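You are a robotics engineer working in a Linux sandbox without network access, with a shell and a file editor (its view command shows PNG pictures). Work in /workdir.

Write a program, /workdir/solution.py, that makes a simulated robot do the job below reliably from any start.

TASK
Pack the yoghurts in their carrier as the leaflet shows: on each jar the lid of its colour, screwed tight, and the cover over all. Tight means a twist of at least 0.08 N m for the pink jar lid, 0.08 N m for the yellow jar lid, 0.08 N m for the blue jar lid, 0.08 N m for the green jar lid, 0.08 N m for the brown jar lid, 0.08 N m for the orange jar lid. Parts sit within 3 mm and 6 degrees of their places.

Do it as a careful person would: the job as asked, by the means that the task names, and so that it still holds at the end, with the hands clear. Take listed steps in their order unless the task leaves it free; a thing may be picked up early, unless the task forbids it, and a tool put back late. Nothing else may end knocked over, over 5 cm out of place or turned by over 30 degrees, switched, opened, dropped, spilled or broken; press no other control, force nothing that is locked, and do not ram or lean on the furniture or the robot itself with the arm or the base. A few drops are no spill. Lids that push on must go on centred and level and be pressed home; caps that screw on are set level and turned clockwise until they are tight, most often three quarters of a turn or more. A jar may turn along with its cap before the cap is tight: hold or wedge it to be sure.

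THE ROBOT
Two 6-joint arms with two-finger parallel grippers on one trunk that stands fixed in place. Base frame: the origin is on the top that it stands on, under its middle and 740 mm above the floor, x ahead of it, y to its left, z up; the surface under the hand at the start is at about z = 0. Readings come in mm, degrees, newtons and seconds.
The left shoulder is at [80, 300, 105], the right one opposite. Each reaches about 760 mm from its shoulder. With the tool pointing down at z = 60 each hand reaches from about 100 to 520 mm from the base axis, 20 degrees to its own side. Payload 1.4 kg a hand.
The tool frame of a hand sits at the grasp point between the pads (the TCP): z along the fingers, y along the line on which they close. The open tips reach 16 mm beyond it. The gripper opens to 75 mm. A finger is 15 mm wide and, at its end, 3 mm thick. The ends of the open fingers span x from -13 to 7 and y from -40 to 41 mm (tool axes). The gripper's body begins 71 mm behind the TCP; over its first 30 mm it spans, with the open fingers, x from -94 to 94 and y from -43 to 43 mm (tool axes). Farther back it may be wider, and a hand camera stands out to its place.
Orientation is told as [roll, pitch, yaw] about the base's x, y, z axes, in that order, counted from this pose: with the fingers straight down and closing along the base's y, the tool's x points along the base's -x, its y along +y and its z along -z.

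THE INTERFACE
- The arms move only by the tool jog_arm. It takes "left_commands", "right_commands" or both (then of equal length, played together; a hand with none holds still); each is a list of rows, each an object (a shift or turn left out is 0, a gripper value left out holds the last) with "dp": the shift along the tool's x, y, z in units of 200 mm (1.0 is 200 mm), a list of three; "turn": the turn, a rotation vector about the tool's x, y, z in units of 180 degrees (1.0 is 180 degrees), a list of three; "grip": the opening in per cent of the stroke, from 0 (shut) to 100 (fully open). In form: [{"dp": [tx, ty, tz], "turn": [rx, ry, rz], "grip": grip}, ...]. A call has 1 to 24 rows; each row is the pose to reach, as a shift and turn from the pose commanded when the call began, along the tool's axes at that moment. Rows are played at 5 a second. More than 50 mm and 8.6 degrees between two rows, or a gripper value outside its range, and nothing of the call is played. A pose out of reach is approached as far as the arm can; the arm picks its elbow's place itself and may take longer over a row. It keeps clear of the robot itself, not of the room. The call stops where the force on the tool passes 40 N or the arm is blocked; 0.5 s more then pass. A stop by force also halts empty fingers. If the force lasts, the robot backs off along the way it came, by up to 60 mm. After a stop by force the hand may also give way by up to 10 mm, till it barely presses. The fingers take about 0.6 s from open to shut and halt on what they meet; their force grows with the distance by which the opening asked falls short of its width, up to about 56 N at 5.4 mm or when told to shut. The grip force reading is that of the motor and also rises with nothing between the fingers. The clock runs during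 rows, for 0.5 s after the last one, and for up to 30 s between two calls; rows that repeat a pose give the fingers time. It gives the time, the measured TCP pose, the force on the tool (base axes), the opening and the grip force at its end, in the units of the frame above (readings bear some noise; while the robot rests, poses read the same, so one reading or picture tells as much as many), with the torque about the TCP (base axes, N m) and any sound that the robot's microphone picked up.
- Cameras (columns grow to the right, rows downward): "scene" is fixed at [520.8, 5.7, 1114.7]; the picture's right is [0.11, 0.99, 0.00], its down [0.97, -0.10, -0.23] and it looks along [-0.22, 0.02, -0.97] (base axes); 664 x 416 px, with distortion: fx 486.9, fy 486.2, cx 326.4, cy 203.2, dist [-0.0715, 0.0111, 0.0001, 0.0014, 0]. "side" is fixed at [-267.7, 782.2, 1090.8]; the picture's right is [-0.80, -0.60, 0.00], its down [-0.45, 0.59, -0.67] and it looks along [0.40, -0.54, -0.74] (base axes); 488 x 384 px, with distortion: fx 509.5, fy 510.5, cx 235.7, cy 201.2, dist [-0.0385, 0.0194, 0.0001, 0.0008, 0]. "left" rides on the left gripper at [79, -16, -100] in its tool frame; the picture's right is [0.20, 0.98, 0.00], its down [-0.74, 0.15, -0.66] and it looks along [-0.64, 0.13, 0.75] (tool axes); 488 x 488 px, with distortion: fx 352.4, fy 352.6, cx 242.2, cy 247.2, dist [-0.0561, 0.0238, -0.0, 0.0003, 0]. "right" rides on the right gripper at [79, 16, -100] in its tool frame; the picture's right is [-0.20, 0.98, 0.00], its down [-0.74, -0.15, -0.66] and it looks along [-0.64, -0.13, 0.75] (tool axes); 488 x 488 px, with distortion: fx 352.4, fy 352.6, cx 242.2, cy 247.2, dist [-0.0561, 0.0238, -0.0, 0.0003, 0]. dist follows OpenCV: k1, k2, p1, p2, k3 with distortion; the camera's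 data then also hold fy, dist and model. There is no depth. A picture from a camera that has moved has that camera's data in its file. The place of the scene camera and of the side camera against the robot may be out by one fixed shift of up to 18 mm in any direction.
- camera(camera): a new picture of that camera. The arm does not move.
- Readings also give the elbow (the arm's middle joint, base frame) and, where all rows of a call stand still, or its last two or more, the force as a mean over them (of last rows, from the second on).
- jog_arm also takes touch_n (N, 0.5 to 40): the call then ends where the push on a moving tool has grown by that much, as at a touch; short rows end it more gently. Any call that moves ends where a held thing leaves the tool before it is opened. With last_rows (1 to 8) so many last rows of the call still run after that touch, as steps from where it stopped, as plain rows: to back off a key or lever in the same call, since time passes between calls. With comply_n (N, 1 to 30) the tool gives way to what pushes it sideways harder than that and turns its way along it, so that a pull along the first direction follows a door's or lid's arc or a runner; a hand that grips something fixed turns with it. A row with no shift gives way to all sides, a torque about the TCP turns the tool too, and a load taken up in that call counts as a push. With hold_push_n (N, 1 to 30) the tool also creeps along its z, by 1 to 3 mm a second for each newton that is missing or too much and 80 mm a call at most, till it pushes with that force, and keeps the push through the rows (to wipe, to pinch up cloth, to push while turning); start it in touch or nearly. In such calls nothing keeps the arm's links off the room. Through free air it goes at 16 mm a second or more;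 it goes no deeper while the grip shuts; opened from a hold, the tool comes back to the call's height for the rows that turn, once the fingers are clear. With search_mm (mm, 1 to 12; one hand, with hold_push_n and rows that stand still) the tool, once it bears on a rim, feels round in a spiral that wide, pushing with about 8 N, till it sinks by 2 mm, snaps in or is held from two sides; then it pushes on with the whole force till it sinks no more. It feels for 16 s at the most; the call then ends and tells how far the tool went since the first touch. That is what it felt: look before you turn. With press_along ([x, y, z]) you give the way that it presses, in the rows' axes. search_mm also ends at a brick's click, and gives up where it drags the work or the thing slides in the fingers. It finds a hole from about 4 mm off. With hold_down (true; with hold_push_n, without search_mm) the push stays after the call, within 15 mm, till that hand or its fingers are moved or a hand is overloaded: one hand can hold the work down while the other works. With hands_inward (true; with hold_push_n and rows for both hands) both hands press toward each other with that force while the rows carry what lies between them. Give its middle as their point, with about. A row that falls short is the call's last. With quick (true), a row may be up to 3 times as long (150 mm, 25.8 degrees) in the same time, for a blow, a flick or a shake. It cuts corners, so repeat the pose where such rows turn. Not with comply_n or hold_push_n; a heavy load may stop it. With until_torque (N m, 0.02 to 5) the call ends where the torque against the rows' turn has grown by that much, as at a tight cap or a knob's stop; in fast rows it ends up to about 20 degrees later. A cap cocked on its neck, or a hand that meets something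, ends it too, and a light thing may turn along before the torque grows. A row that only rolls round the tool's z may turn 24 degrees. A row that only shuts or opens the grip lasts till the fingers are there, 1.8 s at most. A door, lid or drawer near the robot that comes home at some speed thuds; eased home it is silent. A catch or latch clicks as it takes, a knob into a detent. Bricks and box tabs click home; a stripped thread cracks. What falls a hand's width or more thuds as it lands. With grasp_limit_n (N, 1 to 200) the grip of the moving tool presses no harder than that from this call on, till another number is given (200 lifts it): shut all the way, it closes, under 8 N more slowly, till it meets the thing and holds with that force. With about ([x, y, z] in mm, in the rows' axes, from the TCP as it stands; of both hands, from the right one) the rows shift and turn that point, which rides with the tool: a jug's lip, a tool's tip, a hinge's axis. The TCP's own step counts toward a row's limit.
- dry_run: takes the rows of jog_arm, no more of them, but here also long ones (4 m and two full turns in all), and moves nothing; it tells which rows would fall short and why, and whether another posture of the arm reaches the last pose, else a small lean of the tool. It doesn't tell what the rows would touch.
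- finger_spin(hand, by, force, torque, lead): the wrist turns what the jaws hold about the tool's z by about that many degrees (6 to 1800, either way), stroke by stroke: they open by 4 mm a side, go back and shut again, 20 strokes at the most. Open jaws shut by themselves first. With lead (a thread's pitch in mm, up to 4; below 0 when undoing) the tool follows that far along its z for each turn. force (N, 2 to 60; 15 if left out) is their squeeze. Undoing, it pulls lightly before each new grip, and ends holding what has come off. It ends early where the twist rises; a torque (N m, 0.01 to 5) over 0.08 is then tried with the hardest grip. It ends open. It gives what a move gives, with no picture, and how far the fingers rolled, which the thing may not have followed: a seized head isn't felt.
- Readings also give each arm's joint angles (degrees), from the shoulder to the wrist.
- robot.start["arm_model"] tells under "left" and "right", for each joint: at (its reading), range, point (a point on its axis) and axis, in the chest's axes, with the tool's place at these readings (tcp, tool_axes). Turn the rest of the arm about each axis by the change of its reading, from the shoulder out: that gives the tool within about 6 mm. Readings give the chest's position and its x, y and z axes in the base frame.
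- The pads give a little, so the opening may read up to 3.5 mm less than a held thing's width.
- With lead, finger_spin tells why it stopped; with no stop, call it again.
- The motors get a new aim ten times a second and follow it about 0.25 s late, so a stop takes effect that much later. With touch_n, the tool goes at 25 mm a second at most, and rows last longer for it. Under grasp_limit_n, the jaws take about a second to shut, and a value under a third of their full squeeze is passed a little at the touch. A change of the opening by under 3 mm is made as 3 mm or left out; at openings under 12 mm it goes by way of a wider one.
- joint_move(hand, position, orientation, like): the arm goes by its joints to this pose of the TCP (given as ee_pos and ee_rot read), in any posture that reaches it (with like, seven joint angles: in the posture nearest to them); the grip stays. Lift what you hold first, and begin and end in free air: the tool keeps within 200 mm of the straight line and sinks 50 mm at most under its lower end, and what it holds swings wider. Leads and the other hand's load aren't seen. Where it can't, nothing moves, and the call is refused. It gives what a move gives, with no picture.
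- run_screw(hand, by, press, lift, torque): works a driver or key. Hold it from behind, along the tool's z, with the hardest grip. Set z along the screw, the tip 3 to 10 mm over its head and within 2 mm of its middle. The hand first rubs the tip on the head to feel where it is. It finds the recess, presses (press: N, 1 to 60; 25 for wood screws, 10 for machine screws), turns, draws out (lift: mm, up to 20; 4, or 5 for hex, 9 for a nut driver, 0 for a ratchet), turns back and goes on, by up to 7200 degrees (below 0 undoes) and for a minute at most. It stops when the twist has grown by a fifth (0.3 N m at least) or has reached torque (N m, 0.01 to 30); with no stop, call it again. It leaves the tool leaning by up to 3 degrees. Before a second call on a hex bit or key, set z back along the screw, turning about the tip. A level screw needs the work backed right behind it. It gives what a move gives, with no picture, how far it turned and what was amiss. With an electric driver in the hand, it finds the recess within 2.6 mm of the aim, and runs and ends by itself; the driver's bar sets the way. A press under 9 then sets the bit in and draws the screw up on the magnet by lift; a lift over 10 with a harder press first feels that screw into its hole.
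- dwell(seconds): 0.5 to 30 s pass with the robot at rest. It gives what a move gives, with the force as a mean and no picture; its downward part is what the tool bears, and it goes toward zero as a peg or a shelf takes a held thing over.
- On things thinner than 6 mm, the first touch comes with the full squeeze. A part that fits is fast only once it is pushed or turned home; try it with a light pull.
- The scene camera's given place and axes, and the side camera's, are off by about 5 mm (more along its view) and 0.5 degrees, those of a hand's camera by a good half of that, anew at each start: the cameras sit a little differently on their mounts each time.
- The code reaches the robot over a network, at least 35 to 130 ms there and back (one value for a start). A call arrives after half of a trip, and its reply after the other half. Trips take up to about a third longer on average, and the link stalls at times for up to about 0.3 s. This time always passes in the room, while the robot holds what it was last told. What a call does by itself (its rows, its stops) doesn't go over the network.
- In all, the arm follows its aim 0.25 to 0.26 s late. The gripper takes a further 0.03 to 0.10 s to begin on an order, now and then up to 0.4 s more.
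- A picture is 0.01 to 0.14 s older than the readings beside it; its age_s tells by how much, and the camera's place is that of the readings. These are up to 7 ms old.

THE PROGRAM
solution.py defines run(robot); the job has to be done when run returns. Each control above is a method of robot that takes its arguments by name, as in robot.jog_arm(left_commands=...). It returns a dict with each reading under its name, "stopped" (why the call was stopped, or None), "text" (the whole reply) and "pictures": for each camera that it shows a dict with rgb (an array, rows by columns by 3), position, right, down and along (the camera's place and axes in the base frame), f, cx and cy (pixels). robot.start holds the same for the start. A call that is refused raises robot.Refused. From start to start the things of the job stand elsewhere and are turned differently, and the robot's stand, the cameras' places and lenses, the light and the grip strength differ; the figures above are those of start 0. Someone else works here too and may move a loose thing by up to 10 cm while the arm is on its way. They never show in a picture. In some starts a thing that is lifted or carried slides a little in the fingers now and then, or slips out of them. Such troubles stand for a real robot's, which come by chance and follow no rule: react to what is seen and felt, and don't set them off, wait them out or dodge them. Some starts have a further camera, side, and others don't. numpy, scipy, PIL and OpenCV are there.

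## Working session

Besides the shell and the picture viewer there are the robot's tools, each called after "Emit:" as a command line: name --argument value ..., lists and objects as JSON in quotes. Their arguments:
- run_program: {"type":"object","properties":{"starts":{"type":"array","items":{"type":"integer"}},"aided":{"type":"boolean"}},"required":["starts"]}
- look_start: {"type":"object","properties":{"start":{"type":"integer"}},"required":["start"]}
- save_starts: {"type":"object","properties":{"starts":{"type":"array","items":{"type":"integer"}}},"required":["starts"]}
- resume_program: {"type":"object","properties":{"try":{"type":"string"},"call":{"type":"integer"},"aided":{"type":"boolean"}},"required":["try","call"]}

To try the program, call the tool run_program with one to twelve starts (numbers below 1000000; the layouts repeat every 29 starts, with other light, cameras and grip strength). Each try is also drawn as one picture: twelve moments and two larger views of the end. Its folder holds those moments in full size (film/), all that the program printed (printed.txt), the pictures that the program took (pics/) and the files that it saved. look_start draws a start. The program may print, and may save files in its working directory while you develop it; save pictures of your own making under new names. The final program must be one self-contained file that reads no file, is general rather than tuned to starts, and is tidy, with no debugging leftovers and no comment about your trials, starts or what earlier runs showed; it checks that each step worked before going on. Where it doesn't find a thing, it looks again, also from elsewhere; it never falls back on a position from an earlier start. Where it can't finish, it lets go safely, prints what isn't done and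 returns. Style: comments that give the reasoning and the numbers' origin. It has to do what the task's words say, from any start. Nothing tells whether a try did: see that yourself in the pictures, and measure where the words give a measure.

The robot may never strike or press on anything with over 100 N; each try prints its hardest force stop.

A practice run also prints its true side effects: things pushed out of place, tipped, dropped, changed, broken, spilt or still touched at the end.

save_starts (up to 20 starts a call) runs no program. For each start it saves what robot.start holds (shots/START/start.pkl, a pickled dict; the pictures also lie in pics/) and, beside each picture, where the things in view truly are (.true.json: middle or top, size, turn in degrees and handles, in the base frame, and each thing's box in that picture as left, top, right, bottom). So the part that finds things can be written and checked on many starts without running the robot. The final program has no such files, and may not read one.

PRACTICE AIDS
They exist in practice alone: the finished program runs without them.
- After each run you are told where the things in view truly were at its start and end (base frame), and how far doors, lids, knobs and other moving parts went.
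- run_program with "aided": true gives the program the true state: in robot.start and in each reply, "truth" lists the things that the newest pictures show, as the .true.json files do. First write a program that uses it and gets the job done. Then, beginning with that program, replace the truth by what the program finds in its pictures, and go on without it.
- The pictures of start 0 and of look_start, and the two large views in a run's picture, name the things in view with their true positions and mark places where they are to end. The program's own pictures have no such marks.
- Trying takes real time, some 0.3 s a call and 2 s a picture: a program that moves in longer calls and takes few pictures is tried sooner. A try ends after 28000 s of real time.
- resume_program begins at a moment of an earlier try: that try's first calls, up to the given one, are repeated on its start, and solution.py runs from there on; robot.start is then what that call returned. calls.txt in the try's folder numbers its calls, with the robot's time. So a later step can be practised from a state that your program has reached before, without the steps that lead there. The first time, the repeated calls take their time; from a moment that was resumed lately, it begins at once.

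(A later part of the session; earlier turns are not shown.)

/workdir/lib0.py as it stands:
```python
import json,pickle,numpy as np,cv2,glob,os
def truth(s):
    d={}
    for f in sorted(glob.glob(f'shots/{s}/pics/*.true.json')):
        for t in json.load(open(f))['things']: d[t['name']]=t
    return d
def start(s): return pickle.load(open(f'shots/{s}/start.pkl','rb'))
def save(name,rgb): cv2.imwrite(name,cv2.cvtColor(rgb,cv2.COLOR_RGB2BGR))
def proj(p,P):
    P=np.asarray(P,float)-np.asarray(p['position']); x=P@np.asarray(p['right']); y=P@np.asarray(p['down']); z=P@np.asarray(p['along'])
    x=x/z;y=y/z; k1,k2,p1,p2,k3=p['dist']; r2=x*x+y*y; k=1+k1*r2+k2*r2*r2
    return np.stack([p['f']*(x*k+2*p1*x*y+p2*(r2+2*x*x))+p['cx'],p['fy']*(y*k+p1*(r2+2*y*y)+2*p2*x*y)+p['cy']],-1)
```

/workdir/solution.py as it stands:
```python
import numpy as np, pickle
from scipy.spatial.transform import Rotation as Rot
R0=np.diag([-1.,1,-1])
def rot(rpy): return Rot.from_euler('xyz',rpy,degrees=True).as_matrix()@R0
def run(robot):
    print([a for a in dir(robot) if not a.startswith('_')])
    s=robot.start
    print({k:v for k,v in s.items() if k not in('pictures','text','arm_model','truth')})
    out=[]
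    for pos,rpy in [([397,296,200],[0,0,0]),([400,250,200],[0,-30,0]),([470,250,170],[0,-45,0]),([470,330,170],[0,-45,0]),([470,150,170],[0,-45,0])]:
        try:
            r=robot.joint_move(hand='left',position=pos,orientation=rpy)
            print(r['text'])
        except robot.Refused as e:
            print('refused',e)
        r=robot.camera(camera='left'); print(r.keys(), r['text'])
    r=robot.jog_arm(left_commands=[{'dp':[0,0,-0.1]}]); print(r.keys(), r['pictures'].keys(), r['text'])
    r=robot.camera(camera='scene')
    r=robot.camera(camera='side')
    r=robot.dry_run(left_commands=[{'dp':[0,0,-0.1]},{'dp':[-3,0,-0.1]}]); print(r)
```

View /workdir/v/a.png

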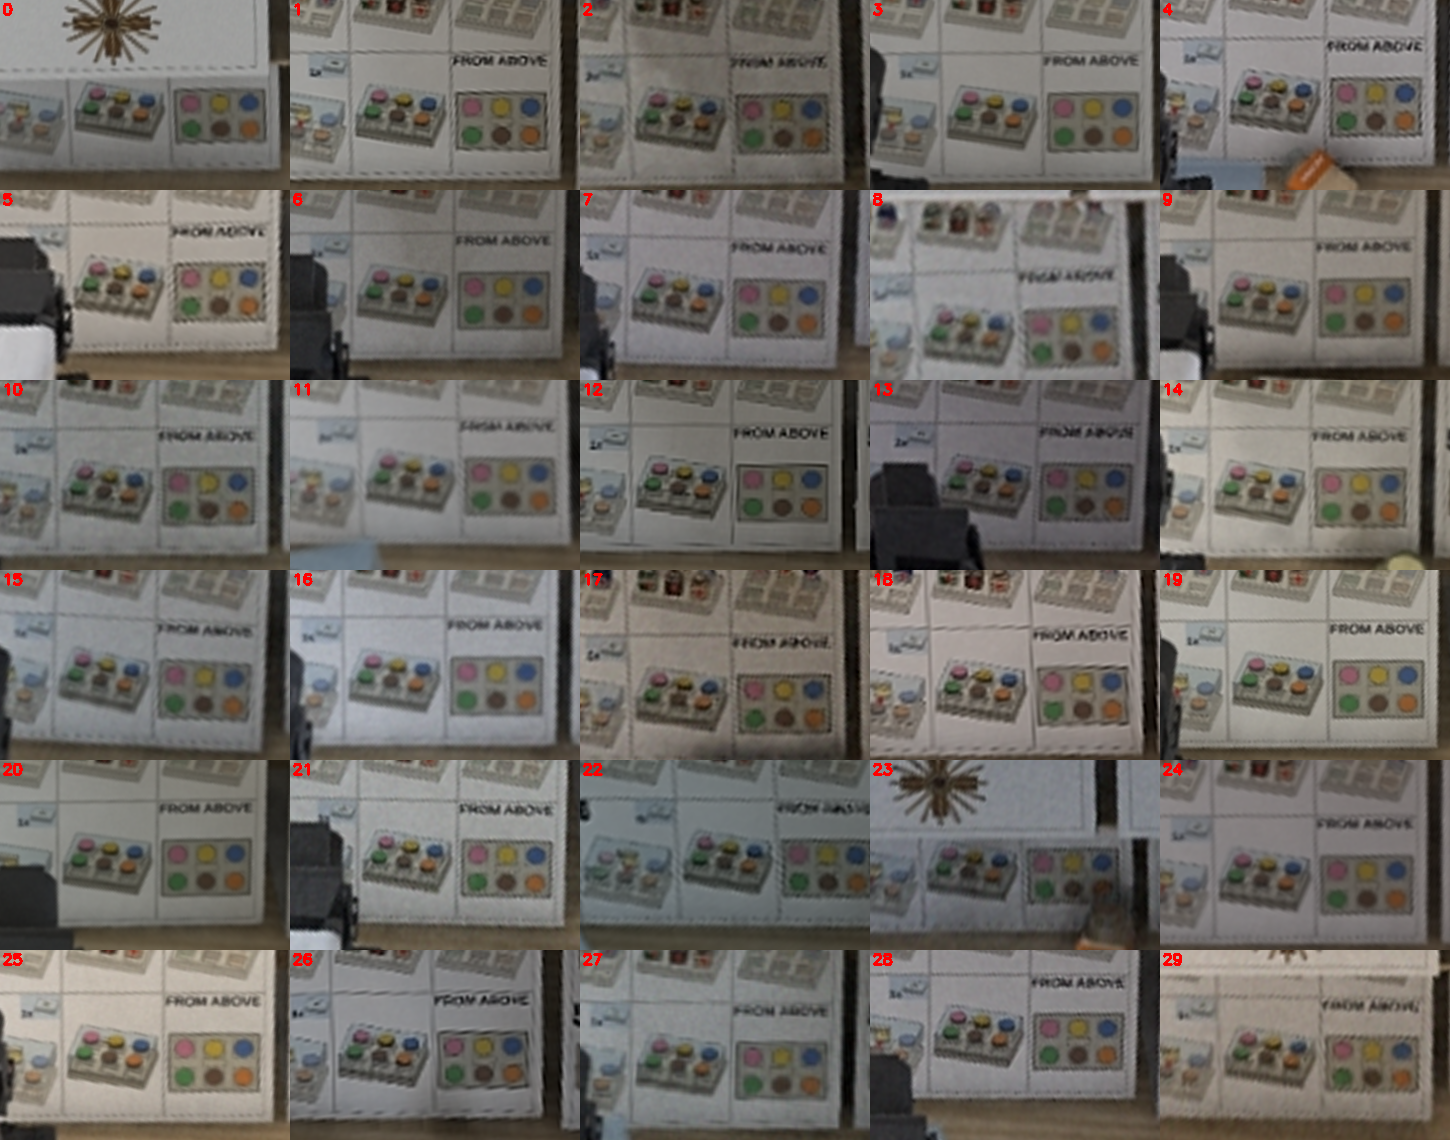

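```bash
cd /workdir; mkdir -p exp; cat > exp/base.py <<'E'
import numpy as np, pickle, cv2, time
from scipy.spatial.transform import Rotation as Rot
np.set_printoptions(precision=2,suppress=True,linewidth=200)
R0=np.diag([-1.,1,-1])
def Rx(a): a=np.radians(a);c,s=np.cos(a),np.sin(a);return np.array([[1,0,0],[0,c,-s],[0,s,c]])
def Ry(a): a=np.radians(a);c,s=np.cos(a),np.sin(a);return np.array([[c,0,s],[0,1,0],[-s,0,c]])
def Rz(a): a=np.radians(a);c,s=np.cos(a),np.sin(a);return np.array([[c,-s,0],[s,c,0],[0,0,1]])
def T(R=np.eye(3),p=(0,0,0)):
    M=np.eye(4);M[:3,:3]=R;M[:3,3]=p;return M
def inv(M): return T(M[:3,:3].T,-M[:3,:3].T@M[:3,3])
def pose(p,rpy): return T(Rot.from_euler('xyz',rpy,degrees=True).as_matrix()@R0,p)
def rpy(M): return Rot.from_matrix(M[:3,:3]@R0).as_euler('xyz',degrees=True)
def rv(R): return np.degrees(Rot.from_matrix(R[:3,:3]).as_rotvec())
SIDE={'left':1,'right':-1}
LO=np.array([-148,-88,2,-88,-88,-118.]);HI=np.array([148,118,175,88,88,118.])
def fk(h,q,links=False):
    R=Rz(q[0]); p0=np.array([60.,300*SIDE[h],105]); p1=p0+R@[20,0,0]
    p2=p1+R@Ry(q[1])@[0,0,264]; p3=p2+R@Ry(q[1]+q[2]-13.76)@[0,0,252.25]
    Rw=R@Ry(q[1]+q[2]+q[3]-180); p4=p3+Rw@[0,0,-74]
    Rt=Rw@Rx(q[4])@Rz(q[5])@R0
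    M=T(Rt,p4+Rt@[44,0,166.3])
    return (M,[p0,p1,p2,p3,p4],[np.array([0,0,1.]),R[:,1],R[:,1],R[:,1],Rw[:,0],-Rt[:,2]]) if links else M
def ik(h,M):
    W=M[:3,3]-M[:3,:3]@[44,0,166.3]-[60,300*SIDE[h],105]
    q0=np.degrees(np.arctan2(W[1],W[0]))
    a,b,c=Rot.from_matrix(Rz(-q0)@M[:3,:3]@R0).as_euler('YXZ',degrees=True)
    r=np.hypot(W[0],W[1])-20+74*np.sin(np.radians(a)); z=W[2]+74*np.cos(np.radians(a))
    cs=(r*r+z*z-264**2-252.25**2)/(2*264*252.25)
    if abs(cs)>1: return None
    e=np.arccos(cs); q1=np.degrees(np.arctan2(r,z)-np.arctan2(252.25*np.sin(e),264+252.25*np.cos(e)))
    q2=np.degrees(e)+13.76
    return np.array([q0,q1,q2,a+180-q1-q2,b,c])
def ok(q,m=2): return q is not None and (q>LO+m).all() and (q<HI-m).all()
def readq(h,r):
    a=r[h+'_joint angles'];s=SIDE[h]
    return np.array([-s*a[0],a[1],a[3],a[4],s*(a[5]-90),s*a[6]])
def campose(p): return T(np.array([p['right'],p['down'],p['along']]).T,p['position'])
class Bot:
    def __init__(s,robot):
        s.robot=robot;s.r=robot.start;s.cmd={h:s.meas(h) for h in SIDE};s.log=[]
    def meas(s,h): return pose(s.r[h+'_ee_pos'],s.r[h+'_ee_rot'])
    def note(s,h,tag=''):
        r=s.r;d=inv(s.cmd[h])@s.meas(h)
        print(tag,'t%.1f'%r['time'],'p',np.array(r[h+'_ee_pos']),np.array(r[h+'_ee_rot']),'lag',s.meas(h)[:3,3]-s.cmd[h][:3,3],rv(d),'F',np.array(r[h+'_ft_force']),'Q',np.array(r[h+'_wrist_torque']),'w',r[h+'_gripper_width'],r[h+'_grasp_force'],r['stopped'] or '',{k:v for k,v in r.items() if not k.startswith(('left_','right_','chest','left joints','right joints')) and k not in('stopped','text','time','truth','pictures','arm_model')} or '')
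    def rows(s,h,poses,grip=None,**kw):
        for i in range(0,len(poses),24):
            rows=[]
            for M in poses[i:i+24]:
                d=inv(s.cmd[h])@M; row={'dp':list(d[:3,3]/200),'turn':list(rv(d)/180)}
                if grip is not None: row['grip']=grip
                rows.append(row)
            s.r=s.robot.jog_arm(**{h+'_commands':rows},**kw); s.cmd[h]=M
            if s.r['stopped']: s.cmd[h]=s.meas(h); break
        return s.r
    def line(s,h,M,step=30,ang=7,hold=0,**kw):
        A=s.cmd[h];d=inv(A)@M;w=rv(d)
        n=int(max(1,np.ceil(np.linalg.norm(d[:3,3])/step),np.ceil(np.linalg.norm(w)/ang)))
        return s.rows(h,[A@T(Rot.from_rotvec(w*k/n,degrees=True).as_matrix(),d[:3,3]*k/n) for k in range(1,n+1)]+[M]*hold,**kw)
    def joint(s,h,M,**kw):
        a=ik(h,s.cmd[h]);b=ik(h,M); assert ok(b,0),(b,M)
        for n in range(1,100):
            P=[fk(h,a+(b-a)*k/n) for k in range(n+1)]
            if all(np.linalg.norm(P[k][:3,3]-P[k+1][:3,3])<42 and np.linalg.norm(rv(inv(P[k])@P[k+1]))<8 for k in range(n)): break
        return s.rows(h,P[1:],**kw)
    def jm(s,h,M):
        s.r=s.robot.joint_move(hand=h,position=list(M[:3,3]),orientation=list(rpy(M))); s.cmd[h]=M; return s.r
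    def grip(s,h,g,n=1,**kw): return s.rows(h,[s.cmd[h]]*n,grip=g,**kw)
    def pic(s,c,tag=''):
        r=s.robot.camera(camera=c);p=r['pictures'][c]
        s.log.append(dict(cam=c,tag=tag,pic=p,r={k:v for k,v in s.r.items() if k not in('pictures','text')},cmd=dict(s.cmd),truth=r.get('truth')))
        return p
    def dump(s): pickle.dump(s.log,open('log.pkl','wb'))
def radial(h,p,pitch=0,roll=0,lean=0):
    """tool over p, azimuth measured from the arm's plane; pitch<0 points outward"""
    az=np.degrees(np.arctan2(p[1]-300*SIDE[h],p[0]-60))
    return T(Rz(az)@Ry(pitch)@Rx(lean)@Rz(roll)@R0,p)
E
cat > exp/e1.py <<'E'
def run(robot):
    b=Bot(robot); tr={t['name']:t for t in robot.start['truth']}
    c=np.array(tr['yoghurt carrier']['centre'],float)
    for h in ('left','right'):
        sg=SIDE[h]; base=np.array([60,300*sg,0]); u=(c-base)*[1,1,0]; u/=np.linalg.norm(u); v=np.array([-u[1],u[0],0])
        home=pose([380,296*sg,190],[0,-15,0])
        b.line(h,pose([397,296*sg,150],[0,-3,0])); b.note(h); b.jm(h,home); b.note(h,'jm')
        for (du,dv,z,pi,ro,le) in [(-40,0,160,-5,0,0),(-40,0,200,-15,0,0),(-80,0,260,-28,0,0),(-30,0,130,0,0,0),(0,0,120,0,45,0),(0,0,120,0,90,0),(-20,0,120,0,110,0),(0,0,120,0,0,0),(0,0,120,0,-45,0),(0,0,120,0,-90,0),(-30,60,120,0,0,0),(-30,-60,120,0,0,0),(-30,0,140,0,0,25),(-30,0,140,0,0,-25),(30,0,130,-15,0,0),(-70,0,130,0,0,0),(-40,0,160,-5,0,0)]:
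            p=c*[1,1,0]+du*u+dv*v+[0,0,z]; M=radial(h,p,pi,ro,le); q=ik(h,M)
            if not ok(q): print('skip',du,dv,z,pi,ro,le,q); continue
            b.joint(h,M); b.note(h); b.pic(h,'carrier')
        b.joint(h,home)
    b.dump()
E
cat exp/base.py exp/e1.py > solution.py
python3 -c "
exec(open('exp/base.py').read())
from lib0 import start
for s in (0,7,12):
  for h in SIDE:
    st=start(s);M=pose(st[h+'_ee_pos'],st[h+'_ee_rot']);q=readq(h,st);print(fk(h,q)[:3,3]-M[:3,3],ik(h,M)-q, (inv(M)@campose(st['pictures'][h]))[:3].ravel().round(3).tolist())
print('max r / z map for tool down')
for z in (25,50,75,100,125,150,175,200):
  out=[]
  for pi in (10,0,-5,-10,-20,-30,-45):
    rs=[r for r in range(20,760,5) if ok(ik('left',radial('left',np.array([60+r,300,z]),pi)),1)]
    out.append('%d:%s'%(pi,(rs[0],rs[-1],len(rs)==(rs[-1]-rs[0])//5+1) if rs else None))
  print(z,*out)
"
```

```text
[-0.    0.17 -0.34] [-0.02  0.   -0.08  0.08 -0.01  0.02] [0.203, -0.738, -0.644, 78.687, 0.979, 0.154, 0.132, -15.717, 0.002, -0.657, 0.754, -98.73]
[-0.   -0.11 -0.23] [ 0.05  0.   -0.06  0.05 -0.08 -0.05] [-0.202, -0.739, -0.643, 78.317, 0.979, -0.152, -0.133, 16.609, 0.0, -0.657, 0.754, -99.687]
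[-0.03  0.17  0.18] [-0.08  0.    0.03 -0.04  0.09 -0.02] [0.204, -0.739, -0.642, 79.032, 0.979, 0.154, 0.133, -16.744, 0.001, -0.655, 0.755, -98.478]
[-0.15  0.07 -0.07] [-0.01  0.04 -0.07  0.03 -0.01  0.01] [-0.203, -0.739, -0.643, 79.806, 0.979, -0.154, -0.133, 16.108, -0.0, -0.656, 0.755, -99.553]
[-0.01  0.07 -0.26] [-0.01  0.   -0.06  0.06 -0.01  0.01] [0.204, -0.739, -0.642, 78.958, 0.979, 0.154, 0.133, -15.716, 0.0, -0.656, 0.755, -98.491]
[0.15 0.07 0.02] [-0.02  0.06 -0.07  0.1   0.01  0.02] [-0.202, -0.739, -0.643, 78.389, 0.979, -0.152, -0.133, 17.221, 0.001, -0.656, 0.754, -99.391]
max r / z map for tool down
25 10:(20, 405, True) 0:(20, 460, True) -5:(20, 485, True) -10:(20, 505, True) -20:(20, 550, True) -30:(55, 595, True) -45:(125, 660, True)
50 10:(20, 385, True) 0:(20, 445, True) -5:(20, 475, True) -10:(20, 495, True) -20:(20, 540, True) -30:(50, 585, True) -45:(110, 650, True)
75 10:(20, 360, True) 0:(20, 430, True) -5:(20, 460, True) -10:(25, 485, True) -20:(30, 530, True) -30:(50, 575, True) -45:(95, 645, True)
100 10:(45, 330, True) 0:(40, 405, True) -5:(40, 440, True) -10:(40, 470, True) -20:(40, 520, True) -30:(50, 565, True) -45:(90, 635, True)
125 10:(95, 280, True) 0:(70, 375, True) -5:(65, 415, True) -10:(60, 450, True) -20:(50, 505, True) -30:(50, 550, True) -45:(90, 625, True)
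150 10:None 0:(110, 335, True) -5:(95, 385, True) -10:(85, 425, True) -20:(70, 485, True) -30:(55, 535, True) -45:(90, 610, True)
175 10:None 0:(205, 240, True) -5:(145, 335, True) -10:(120, 390, True) -20:(90, 465, True) -30:(70, 520, True) -45:(90, 595, True)
200 10:None 0:None -5:None -10:(170, 335, True) -20:(115, 440, True) -30:(85, 500, True) -45:(90, 580, True)
```

Emit:
run_program --starts '[0,16]' --aided true

```text
start 0: the program ran to its end; ended at 37 s after 27 calls; force stops 0; side effects: none; picture: runs/004_start0/film.png
truly, at the start (base frame, mm): yoghurt carrier middle [362.0, 26.0, 30.0], turned -90.0 degrees; pink yoghurt jar middle [169.0, 322.0, 43.0], turned 52.0 degrees; yellow yoghurt jar middle [478.0, -174.0, 50.0], turned 127.0 degrees; blue yoghurt jar middle [310.0, 271.0, 50.0], turned 176.0 degrees; green yoghurt jar middle [499.0, -368.0, 50.0], turned -64.0 degrees; brown yoghurt jar middle [215.0, 80.0, 50.0], turned -50.0 degrees; orange yoghurt jar middle [323.0, -361.0, 50.0], turned -173.0 degrees; carrier cover middle [442.0, 298.0, 56.0], turned -90.0 degrees; pink jar lid middle [525.0, -68.0, 20.0], turned 156.0 degrees; yellow jar lid middle [209.0, -351.0, 20.0], turned -108.0 degrees; blue jar lid middle [203.0, -219.0, 20.0], turned -150.0 degrees; green jar lid middle [553.0, -279.0, 16.0], turned 76.0 degrees; brown jar lid middle [392.0, -137.0, 20.0], turned -3.0 degrees; orange jar lid middle [226.0, -66.0, 20.0], turned 117.0 degrees; yoghurt leaflet middle [682.0, 246.0, 133.0], turned -90.0 degrees; jar board middle [372.0, 26.0, 6.0], turned -90.0 degrees
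truly, at the end (base frame, mm): yoghurt carrier middle [362.0, 26.0, 30.0], turned -90.0 degrees; pink yoghurt jar middle [169.0, 322.0, 43.0], turned 52.0 degrees; yellow yoghurt jar middle [478.0, -174.0, 50.0], turned 127.0 degrees; blue yoghurt jar middle [310.0, 271.0, 50.0], turned 176.0 degrees; green yoghurt jar middle [499.0, -368.0, 50.0], turned -64.0 degrees; brown yoghurt jar middle [215.0, 80.0, 50.0], turned -50.0 degrees; orange yoghurt jar middle [323.0, -361.0, 50.0], turned -173.0 degrees; carrier cover middle [442.0, 298.0, 56.0], turned -90.0 degrees; pink jar lid middle [525.0, -68.0, 20.0], turned 156.0 degrees; yellow jar lid middle [209.0, -351.0, 20.0], turned -108.0 degrees; blue jar lid middle [203.0, -219.0, 20.0], turned -150.0 degrees; green jar lid middle [553.0, -279.0, 16.0], turned 76.0 degrees; brown jar lid middle [392.0, -137.0, 20.0], turned -3.0 degrees; orange jar lid middle [226.0, -66.0, 20.0], turned 117.0 degrees; yoghurt leaflet middle [682.0, 246.0, 133.0], turned -90.0 degrees; jar board middle [372.0, 26.0, 6.0], turned -90.0 degrees
4  -0.2   0.58] F [-0.8  1.4 -2. ] Q [-0.03  0.02 -0.04] w 74.9 0.1  
 t9.7 p [346.8  38.7 119. ] [ 0.6 -0.1 67.2] lag [-0.39 -0.74 -1.  ] [-0.6  -0.1   0.58] F [ 2.4 -1.6  1.6] Q [ 0.03  0.02 -0.03] w 74.9 0.0  
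skip 0 0 120 0 0 0 [-42.22  46.04  41.13  92.83   0.     0.  ]
skip 0 0 120 0 -45 0 [-46.27  41.31  49.4   89.3    0.   -40.95]
 t16.3 p [362.   27.9 120.3] [  -0.1    0.  -131.7] lag [0.  1.9 0.3] [ 0.1  -0.   -0.52] F [-4.4  3.2 -1.7] Q [-0.04 -0.02  0.04] w 74.9 0.1  
skip -30 60 120 0 0 0 [-33.19  36.79  56.95  86.26   0.     0.  ]
skip -30 -60 120 0 0 0 [-51.24  36.79  56.95  86.26   0.     0.  ]
skip -30 0 140 0 0 25 [-51.68  39.27  51.88  93.24  24.64  10.42]
skip -30 0 140 0 0 -25 [-32.76  39.27  51.88  93.24 -24.64 -10.42]
 t19.4 p [382.6   6.2 130.6] [ -0.1 -14.8 -42.4] lag [-1.62  0.36  0.6 ] [0.15 0.2  0.18] F [ 2.4 -2.8  1.5] Q [ 0.08  0.   -0.02] w 74.9 0.1  
 t20.8 p [311.9  71.2 129.9] [ -0.1   0.1 -42.4] lag [ 1.74 -1.84 -0.1 ] [0.1  0.1  0.18] F [ 3.9 -4.3  2.5] Q [ 0.   -0.02  0.  ] w 74.9 0.2  
skip -40 0 160 -5 0 0 [-42.22  28.88  59.47  86.65   0.     0.  ]
 t23.5 p [ 397.  -295.4  147. ] [ 0.1 -2.6  0. ] lag [ 0.   0.6 -3. ] [-0.1  0.4  0. ] F [ 5.1 -1.3  1.5] Q [0.07 0.01 0.03] w 74.9 0.1  
jm t24.5 p [ 380.8 -297.3  191.2] [  0.2 -15.1  -0.3] lag [ 0.8 -1.3  1.2] [-0.12 -0.1   0.29] F [-1.1  0.4  0.3] Q [-0.03  0.01 -0.04] w 74.9 0.0  
skip -40 0 160 -5 0 0 [47.19 41.97 37.96 95.07  0.   -0.  ]
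skip -40 0 200 -15 0 0 [47.19 32.03 44.68 88.29  0.    0.  ]
 t26.7 p [306.5 -33.  260.6] [  0.  -28.1  47. ] lag [-1.13 -0.31  0.6 ] [ 0.09 -0.1   0.17] F [-3.1 -3.3 -4.2] Q [ 0.04 -0.04  0.02] w 74.9 0.1  
skip -30 0 130 0 0 0 [ 47.19  51.99  27.74 100.27   0.     0.  ]
skip 0 0 120 0 45 0 None
skip 0 0 120 0 90 0 [52.84 43.82 45.06 91.13  0.   84.35]
 t30.6 p [349.6  11.2 122.7] [ -0.6   0.1 156.6] lag [ 1.19 -0.13  2.7 ] [0.6  0.1  0.59] F [1.6 0.3 1.3] Q [-0.01  0.   -0.07] w 74.9 0.1  
skip 0 0 120 0 0 0 None
skip 0 0 120 0 -45 0 None
skip 0 0 120 0 -90 0 [ 41.53  43.82  45.06  91.13   0.   -84.35]
skip -30 60 120 0 0 0 [55.43 52.07 30.05 97.88  0.    0.  ]
skip -30 -60 120 0 0 0 [38.95 52.07 30.05 97.88  0.    0.  ]
skip -30 0 140 0 0 25 None
skip -30 0 140 0 0 -25 None
 t34.1 p [380.6  49.4 131.7] [ -0.1 -15.1  47.5] lag [-1.79  1.39  1.7 ] [ 0.02 -0.1  -0.3 ] F [4.5 4.6 2.3] Q [0.03 0.05 0.07] w 74.9 0.1  
skip -70 0 130 0 0 0 [47.19 34.85 57.78 87.36  0.    0.  ]
skip -40 0 160 -5 0 0 [47.19 41.97 37.96 95.07  0.   -0.  ]

start 16: the program ran to its end; ended at 38 s after 27 calls; force stops 0; side effects: none; picture: runs/004_start16/film.png
truly, at the start (base frame, mm): yoghurt carrier middle [362.0, 26.0, 30.0], turned -90.0 degrees; pink yoghurt jar middle [205.0, 202.0, 50.0], turned -118.0 degrees; yellow yoghurt jar middle [540.0, -327.0, 50.0], turned 165.0 degrees; blue yoghurt jar middle [203.0, -2.0, 50.0], turned 109.0 degrees; green yoghurt jar middle [483.0, -151.0, 50.0], turned -65.0 degrees; brown yoghurt jar middle [143.0, 362.0, 25.0], turned 97.0 degrees; orange yoghurt jar middle [586.0, -254.0, 41.0], turned 64.0 degrees; carrier cover middle [442.0, 298.0, 56.0], turned -90.0 degrees; pink jar lid middle [549.0, 27.0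, 18.0], turned -119.0 degrees; yellow jar lid middle [247.0, -341.0, 20.0], turned 134.0 degrees; blue jar lid middle [163.0, -93.0, 8.0], turned 37.0 degrees; green jar lid middle [372.0, -244.0, 20.0], turned -90.0 degrees; brown jar lid middle [402.0, -324.0, 20.0], turned -33.0 degrees; orange jar lid middle [247.0, -137.0, 20.0], turned 166.0 degrees; jar board middle [372.0, 26.0, 6.0], turned -90.0 degrees; yoghurt leaflet middle [701.0, 244.0, 133.0], turned -90.0 degrees
truly, at the end (base frame, mm): yoghurt carrier middle [362.0, 26.0, 30.0], turned -90.0 degrees; pink yoghurt jar middle [205.0, 202.0, 50.0], turned -118.0 degrees; yellow yoghurt jar middle [540.0, -327.0, 50.0], turned 165.0 degrees; blue yoghurt jar middle [203.0, -2.0, 50.0], turned 109.0 degrees; green yoghurt jar middle [483.0, -151.0, 50.0], turned -65.0 degrees; brown yoghurt jar middle [143.0, 362.0, 25.0], turned 97.0 degrees; orange yoghurt jar middle [586.0, -254.0, 41.0], turned 64.0 degrees; carrier cover middle [442.0, 298.0, 56.0], turned -90.0 degrees; pink jar lid middle [549.0, 27.0, 18.0], turned -119.0 degrees; yellow jar lid middle [247.0, -341.0, 20.0], turned 134.0 degrees; blue jar lid middle [163.0, -93.0, 8.0], turned 37.0 degrees; green jar lid middle [372.0, -244.0, 20.0], turned -90.0 degrees; brown jar lid middle [402.0, -324.0, 20.0], turned -33.0 degrees; orange jar lid middle [247.0, -137.0, 20.0], turned 166.0 degrees; jar board middle [372.0, 26.0, 6.0], turned -90.0 degrees; yoghurt leaflet middle [701.0, 244.0, 133.0], turned -90.0 degrees
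1   0.58] F [ 4.2 -3.2  0.4] Q [ 0.03  0.05 -0.06] w 74.9 0.1  
 t9.8 p [346.2  37.6 117.5] [ 0.4 -0.2 67.2] lag [-0.99 -1.84 -2.5 ] [-0.4  -0.2   0.58] F [-1.8  1.7 -0.7] Q [-0.01  0.   -0.02] w 74.9 0.1  
skip 0 0 120 0 0 0 [-42.22  46.04  41.13  92.83   0.     0.  ]
skip 0 0 120 0 -45 0 [-46.27  41.31  49.4   89.3    0.   -40.95]
 t16.4 p [361.6  28.4 120.3] [   0.2    0.  -131.6] lag [-0.4  2.4  0.3] [-0.2   0.   -0.62] F [-4.1  4.7 -2.4] Q [ 0.   -0.02  0.  ] w 74.9 0.1  
skip -30 60 120 0 0 0 [-33.19  36.79  56.95  86.26   0.     0.  ]
skip -30 -60 120 0 0 0 [-51.24  36.79  56.95  86.26   0.     0.  ]
skip -30 0 140 0 0 25 [-51.68  39.27  51.88  93.24  24.64  10.42]
skip -30 0 140 0 0 -25 [-32.76  39.27  51.88  93.24 -24.64 -10.42]
 t19.8 p [381.6   5.5 129.6] [  0.  -14.9 -42.6] lag [-2.62 -0.34 -0.4 ] [0.1  0.1  0.37] F [-5.7  5.7 -2.7] Q [-0.01 -0.03 -0.02] w 74.9 0.1  
 t21.3 p [311.1  70.4 128.3] [ -0.2  -0.2 -42.3] lag [ 0.94 -2.64 -1.7 ] [ 0.2  -0.2   0.08] F [ 1.2 -1.4 -0.2] Q [ 0.   -0.03  0.01] w 74.9 0.2  
skip -40 0 160 -5 0 0 [-42.22  28.88  59.47  86.65   0.     0.  ]
 t24.3 p [ 397.1 -295.6  147.3] [ 0.2 -2.6  0.2] lag [ 0.1  0.4 -2.7] [-0.21  0.4  -0.2 ] F [ 2.2  0.3 -0.3] Q [ 0.01 -0.05  0.07] w 74.9 0.0  
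jm t25.3 p [ 381.9 -296.7  190.6] [  0.1 -15.1   0. ] lag [ 1.9 -0.7  0.6] [-0.1 -0.1 -0. ] F [2.2 0.4 1.8] Q [-0.03  0.03 -0.08] w 74.9 0.1  
skip -40 0 160 -5 0 0 [47.19 41.97 37.96 95.07  0.   -0.  ]
skip -40 0 200 -15 0 0 [47.19 32.03 44.68 88.29  0.    0.  ]
 t27.5 p [306.9 -33.3 258.8] [  0.3 -28.   47.4] lag [-0.73 -0.61 -1.2 ] [-0.4   0.   -0.19] F [1.2 1.2 0.8] Q [-0.04  0.    0.01] w 74.9 0.2  
skip -30 0 130 0 0 0 [ 47.19  51.99  27.74 100.27   0.     0.  ]
skip 0 0 120 0 45 0 None
skip 0 0 120 0 90 0 [52.84 43.82 45.06 91.13  0.   84.35]
 t31.3 p [349.6   9.7 124.3] [ -0.6   0.3 156.8] lag [ 1.19 -1.63  4.3 ] [0.6  0.3  0.39] F [1.3 0.3 0.8] Q [-0.04  0.06 -0.04] w 74.9 0.0  
skip 0 0 120 0 0 0 None
skip 0 0 120 0 -45 0 None
skip 0 0 120 0 -90 0 [ 41.53  43.82  45.06  91.13   0.   -84.35]
skip -30 60 120 0 0 0 [55.43 52.07 30.05 97.88  0.    0.  ]
skip -30 -60 120 0 0 0 [38.95 52.07 30.05 97.88  0.    0.  ]
skip -30 0 140 0 0 25 None
skip -30 0 140 0 0 -25 None
 t34.9 p [382.   48.5 133.8] [  0.1 -15.4  47.6] lag [-0.39  0.49  3.8 ] [-0.21 -0.4  -0.4 ] F [4.4 4.6 2.6] Q [-0.07  0.02  0.02] w 74.9 0.0  
skip -70 0 130 0 0 0 [47.19 34.85 57.78 87.36  0.    0.  ]
skip -40 0 160 -5 0 0 [47.19 41.97 37.96 95.07  0.   -0.  ]
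```

```bash
cd /workdir; ls runs/004_start0 runs/004_start0/pics | tr '\n' ' '; cat > mont.py <<'E'
import sys,cv2,numpy as np,glob
def mont(ims,out,cols=4,scale=1.0):
    ims=[cv2.resize(i,None,fx=scale,fy=scale,interpolation=cv2.INTER_CUBIC if scale>1 else cv2.INTER_AREA) if scale!=1 else i for i in ims]
    H=max(i.shape[0] for i in ims);W=max(i.shape[1] for i in ims)
    rows=(len(ims)+cols-1)//cols; o=np.zeros((rows*H,min(cols,len(ims))*W,3),np.uint8)
    for k,i in enumerate(ims): o[k//cols*H:k//cols*H+i.shape[0],k%cols*W:k%cols*W+i.shape[1]]=i
    cv2.imwrite(out,o)
if __name__=='__main__':
    cols=int(sys.argv[1]);sc=float(sys.argv[2]);ims=[]
    for f in sys.argv[3:]:
        i=cv2.imread(f); cv2.putText(i,f.split('/')[-1][:-4],(3,i.shape[0]-5),0,0.6,(0,255,255),1); ims.append(i)
    mont(ims,'v/a.png',cols,sc)
E
python3 mont.py 3 1 $(ls runs/004_start0/pics/*_left.png | sed -n '2,10p')
```

```text
runs/004_start0: calls.txt film film.png log.pkl pics printed.txt solution.py  runs/004_start0/pics: 000_left.json 000_left.png 000_right.json 000_right.png 000_scene.json 000_scene.png 000_side.json 000_side.png 004_left.json 004_left.png 007_left.json 007_left.png 009_left.json 009_left.png 011_left.json 011_left.png 015_left.json 015_left.png 017_left.json 017_left.png 020_left.json 020_left.png 026_right.json 026_right.png 028_right.json 028_right.png 031_right.json 031_right.png 
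```

View /workdir/v/a.png

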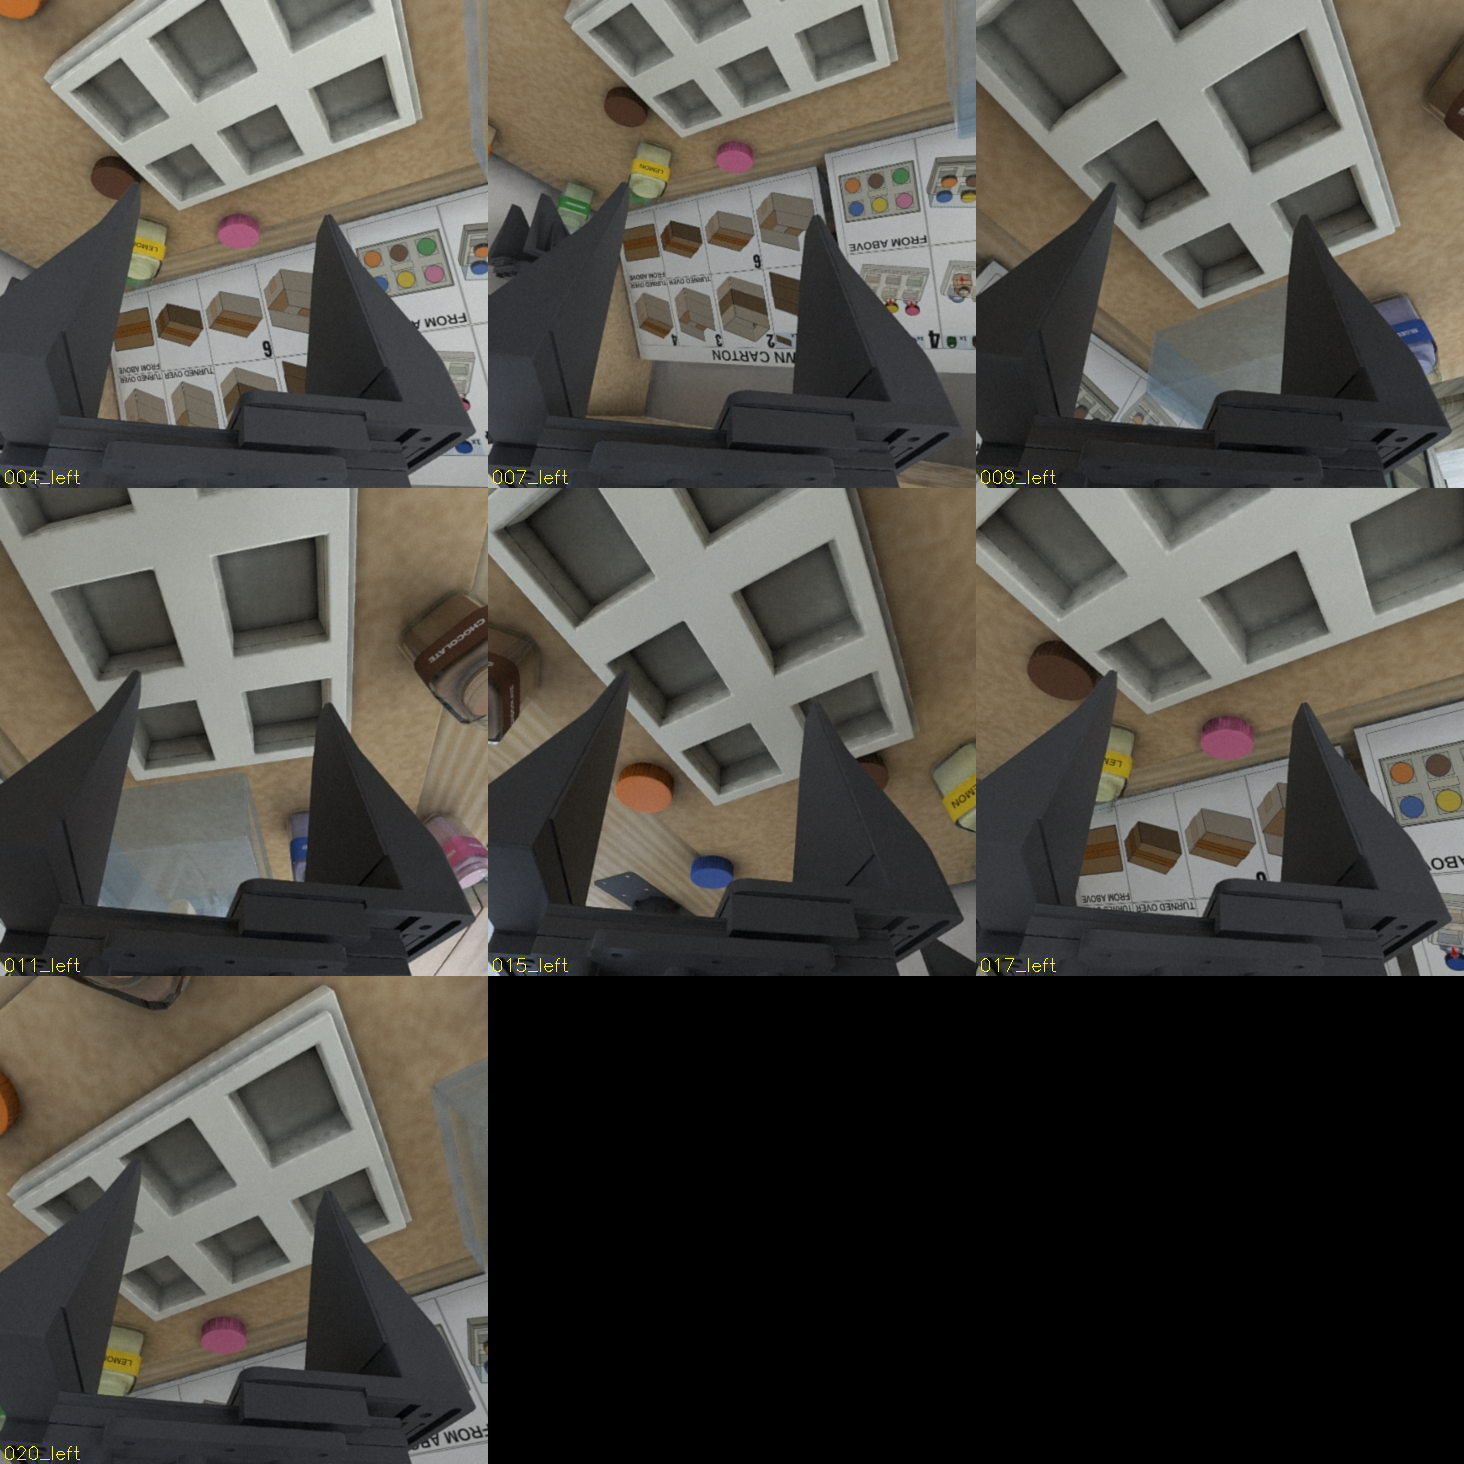

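```bash
cd /workdir; cat > exp/vis0.py <<'E'
from scipy.optimize import least_squares
from scipy import ndimage as ndi
def project(p,C,P):
    Q=(np.asarray(P,float)-C[:3,3])@C[:3,:3]; z=np.maximum(Q[...,2],1); x=Q[...,0]/z;y=Q[...,1]/z
    k1,k2,p1,p2,_=p['dist']; r2=np.minimum(x*x+y*y,2); k=1+k1*r2+k2*r2*r2
    return np.stack([p['f']*(x*k+2*p1*x*y+p2*(r2+2*x*x))+p['cx'],p['fy']*(y*k+p1*(r2+2*y*y)+2*p2*x*y)+p['cy']],-1)
def rays(p,uv):
    K=np.array([[p['f'],0,p['cx']],[0,p['fy'],p['cy']],[0,0,1]])
    n=cv2.undistortPoints(np.asarray(uv,float).reshape(-1,1,2),K,np.asarray(p['dist'])).reshape(-1,2)
    return np.c_[n,np.ones(len(n))]
def samp(im,uv): return cv2.remap(im,uv[...,0].astype(np.float32),uv[...,1].astype(np.float32),cv2.INTER_LINEAR,borderMode=cv2.BORDER_REPLICATE)
def tw(x): return T(Rot.from_rotvec(x[3:6],degrees=True).as_matrix(),x[:3])
def rect(cx,cy,a,b,z,n=6):
    P=[];N=[]
    for nx,ny in((1,0),(-1,0),(0,1),(0,-1)):
        for t in np.linspace(-.8,.8,n):
            P.append([cx+nx*a/2+abs(ny)*t*a/2,cy+ny*b/2+abs(nx)*t*b/2,z]);N.append([nx,ny,0])
    return np.array(P),np.array(N,float)
def carrier_model(px=72,py=72,w=53,A=226,B=154):
    P=[];N=[]
    for i in(-1,0,1):
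        for j in(-.5,.5):
            a,b=rect(i*px,j*py,w,w,18);P.append(a);N.append(b)
    a,b=rect(0,0,A,B,18,14);P.append(a);N.append(-b)
    return np.vstack(P),np.vstack(N)
def edges(p,C,P,N,g,rng):
    uv=project(p,C,P); t=project(p,C,P+np.cross(N,[0,0,1]))-uv; n=np.c_[t[:,1],-t[:,0]]; n/=np.linalg.norm(n,axis=1)[:,None]
    n*=np.sign(((project(p,C,P+N)-uv)*n).sum(1))[:,None]
    s=np.arange(-rng-1,rng+1.1,.5); v=samp(g,uv[:,None]+s[None,:,None]*n[:,None])
    d=v[:,4:]-v[:,:-4]; k=d[:,1:-1].argmax(1)+1; i=np.arange(len(P)); a,b,c=d[i,k-1],d[i,k],d[i,k+1]
    off=s[2:-2][k]+np.clip(.25*(a-c)/np.minimum(a-2*b+c,-1e-6),-.5,.5)
    H,W=g.shape; good=(b>6)&(uv[:,0]>3)&(uv[:,0]<W-4)&(uv[:,1]>3)&(uv[:,1]<H-4)&(v.min(1)>0)
    return uv+off[:,None]*n,n,good
def fit_carrier(p,C,model=None):
    """C: camera in the carrier's frame"""
    P,N=model or carrier_model()
    rgb=p['rgb'].astype(np.float32); g=cv2.GaussianBlur(rgb.min(2),(0,0),.7)
    u,v=np.meshgrid(np.arange(-190,191,2.),np.arange(-150,151,2.))
    tu,tv=u[30:-30,30:-30],v[30:-30,30:-30]
    tem=((abs(tu)<113)&(abs(tv)<77)&~((abs((tu+36)%72-36)<26.5)&(abs(abs(tv)-36)<26.5))).astype(np.float32); tem-=tem.mean()
    best=None
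    for a in range(-6,7,2):
        C1=T(Rz(a))@C; uv=project(p,C1,np.stack([u,v,0*u+18],-1)); im=samp(g,uv); m=(uv.min(-1)>0)&(uv.max(-1)<487); im=np.where(m,im-im[m].mean(),0).astype(np.float32)
        sc=cv2.matchTemplate(im,tem,cv2.TM_CCORR); _,mx,_,l=cv2.minMaxLoc(sc)
        if best is None or mx>best[0]: best=(mx,T(p=[60-2*l[0],60-2*l[1],0])@C1)
    C=best[1]
    for rng in (14,10,6,4,2,2):
        e,n,good=edges(p,C,P,N,g,rng)
        f=lambda x:((project(p,tw(x)@C,P)-e)*n).sum(1)[good]
        r=least_squares(f,np.zeros(6),loss='cauchy',f_scale=rng/6); C=tw(r.x)@C
    return C,e,n,good,r.fun
E
cat > t1.py <<'E'
exec(open('exp/base.py').read());exec(open('exp/vis0.py').read())
from mont import mont
ims=[];data=[]
for run in ('004_start0','004_start16'):
  for L in pickle.load(open(f'runs/{run}/log.pkl','rb')):
    p=L['pic'];h=L['cam'];Tc=T(Rz(-90),[362,26,30]);Cr=campose(p)
    C,e,n,good,res=fit_carrier(p,inv(Tc)@Cr);Cw=Tc@C; data.append((p,C,e,n,good))
    M=pose(L['r'][h+'_ee_pos'],L['r'][h+'_ee_rot']);Mt=Cw@inv(Cr)@M
    q=ik(h,M);qt=ik(h,Mt)
    print(h,q.round(0),'dp',Mt[:3,3]-M[:3,3],'dr',rv(Mt@inv(M)),'dq',qt-q if qt is not None else None,good.sum(),np.median(abs(res)).round(2))
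    im=p['rgb'][...,::-1].copy()
    for a in project(p,C,carrier_model()[0]): cv2.circle(im,tuple(a.round().astype(int)),1,(0,0,255),-1)
    ims.append(im)
mont(ims[:6],'v/a.png',3)
def f(x):
    P,N=carrier_model(72,*x[:4]);o=[]
    for k,(p,C,e,n,good) in enumerate(data): o.append(((project(p,tw(x[4+6*k:10+6*k])@C,P)-e)*n).sum(1)[good])
    return np.concatenate(o)
r=least_squares(f,np.r_[72,53,226,154,np.zeros(6*len(data))],loss='cauchy',f_scale=.3);print(r.x[:4],np.median(abs(r.fun)))
E
python3 t1.py
```

```text
left [-42.  20.  63.  82.  -0.   0.] dp [ 3.26 11.97 -6.62] dr [-2.04  1.45  0.47] dq [ 2.95 -2.28  4.76 -2.66 -3.06 -1.73] 116 0.99
left [-42.   3.  71.  78.   0.   0.] dp [ -0.26  16.97 -21.79] dr [-3.82 -0.86 -0.01] dq [ 4.04 -7.92 14.47 -9.6  -4.05 -2.36] 108 1.08
left [-36.  31.  65.  83.   0.  83.] dp [-10.31   1.65  -5.31] dr [ 1.44 -3.87 -0.11] dq [-2.17 -4.9   8.09 -5.33  3.55  1.96] 97 1.42
left [-36.  24.  77.  80.  -0. 103.] dp [ 7.49 -2.48 -3.1 ] dr [3.84 7.07 2.5 ] dq [  0.78  10.01 -13.91  11.86  -1.12   1.63] 79 0.83
left [-48.  32.  65.  83.  -0. -84.] dp [ 9.9   3.62 -3.85] dr [0.54 2.96 1.44] dq [ 2.09  4.29 -6.15  4.27 -1.79 -0.7 ] 88 0.26
left [-42.  35.  57.  73.  -0.  -0.] dp [-8.48  7.03  3.29] dr [1.25 0.77 0.93] dq [-0.23 -1.3   1.22  1.48  0.67  1.02] 71 0.16
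left [-42.  26.  72.  82.  -0.  -0.] dp [ 6.4   5.4  -2.34] dr [-0.48  2.58  0.56] dq [ 2.17  1.96 -2.02  1.71 -2.03 -1.65] 107 0.54
right [47. 11. 61. 79. -0. -0.] dp [ 25.04  -9.85 -19.98] dr [4.21 3.89 7.11] dq [-7.97  0.74  4.43 -4.12 12.1  10.73] 99 1.21
right [ 53.  32.  64.  83.   0. 104.] dp [-0.66 -1.68 -6.23] dr [0.41 1.65 2.44] dq [-0.78 -0.31  1.63 -0.58  1.57  3.21] 81 0.09
right [47. 50. 30. 85. -0.  0.] dp [-6.43  2.41 -8.05] dr [-0.58 -0.74  3.2 ] dq [ 1.11 -3.55  8.5  -5.03 -0.37  2.26] 65 0.22
left [-42.  20.  63.  82.  -0.   0.] dp [17.67  4.93 -3.29] dr [ 2.89  3.7  -1.6 ] dq [  2.41   8.52 -11.87   8.09  -1.13  -3.86] 116 0.42
left [-43.   3.  72.  77.   0.   0.] dp [ -7.66 -13.87 -12.36] dr [ 5.16 -2.77  2.17] dq [-6.4   1.58  1.14 -0.52  8.84  5.15] 100 0.96
left [-37.  32.  65.  83.   0.  84.] dp [11.19  7.15 -9.63] dr [ 3.98  2.94 -1.2 ] dq [ 1.07  7.12 -9.22  6.79  1.56 -2.21] 97 0.73
left [-36.  24.  78.  79.   0. 103.] dp [10.77  7.19 -8.5 ] dr [ 4.83  3.62 -1.  ] dq [ 1.01  7.3  -9.05  7.47  1.92 -1.9 ] 87 0.8
left [-48.  31.  66.  83.   0. -83.] dp [ 2.74  5.21 -2.99] dr [ 3.52  0.19 -1.11] dq [-0.14  2.18 -2.22  2.77  2.22 -0.93] 95 0.36
left [-42.  35.  58.  73.  -0.  -0.] dp [-5.59  2.01 -1.56] dr [ 4.02 -2.55 -0.79] dq [-2.16 -0.6   1.38  0.14  4.86  0.17] 72 0.4
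left [-42.  25.  73.  82.  -0.   0.] dp [12.34  3.05  0.44] dr [ 3.05  3.36 -1.74] dq [ 1.28  6.78 -9.35  7.11  0.15 -3.02] 103 0.47
right [47. 11. 62. 79.  0.  0.] dp [-17.24  10.54   8.59] dr [ 2.41 -2.63 -0.45] dq [ 3.87 -3.78  3.6  -3.32 -2.49 -3.55] 82 0.14
right [ 53.  32.  64.  83.  -0. 104.] dp [-3.92  8.25 -2.85] dr [ 4.44 -2.23 -0.48] dq [ 0.81 -4.34  7.55 -8.11  0.81 -1.33] 93 1.39
right [47. 50. 29. 85.  0.  0.] dp [  7.71   2.64 -10.17] dr [7.33 3.82 3.39] dq [-3.33 -4.14 10.73 -8.79  9.45  4.22] 62 0.58
[ 73.83  50.82 218.11 150.46] 0.2683050889497603
```

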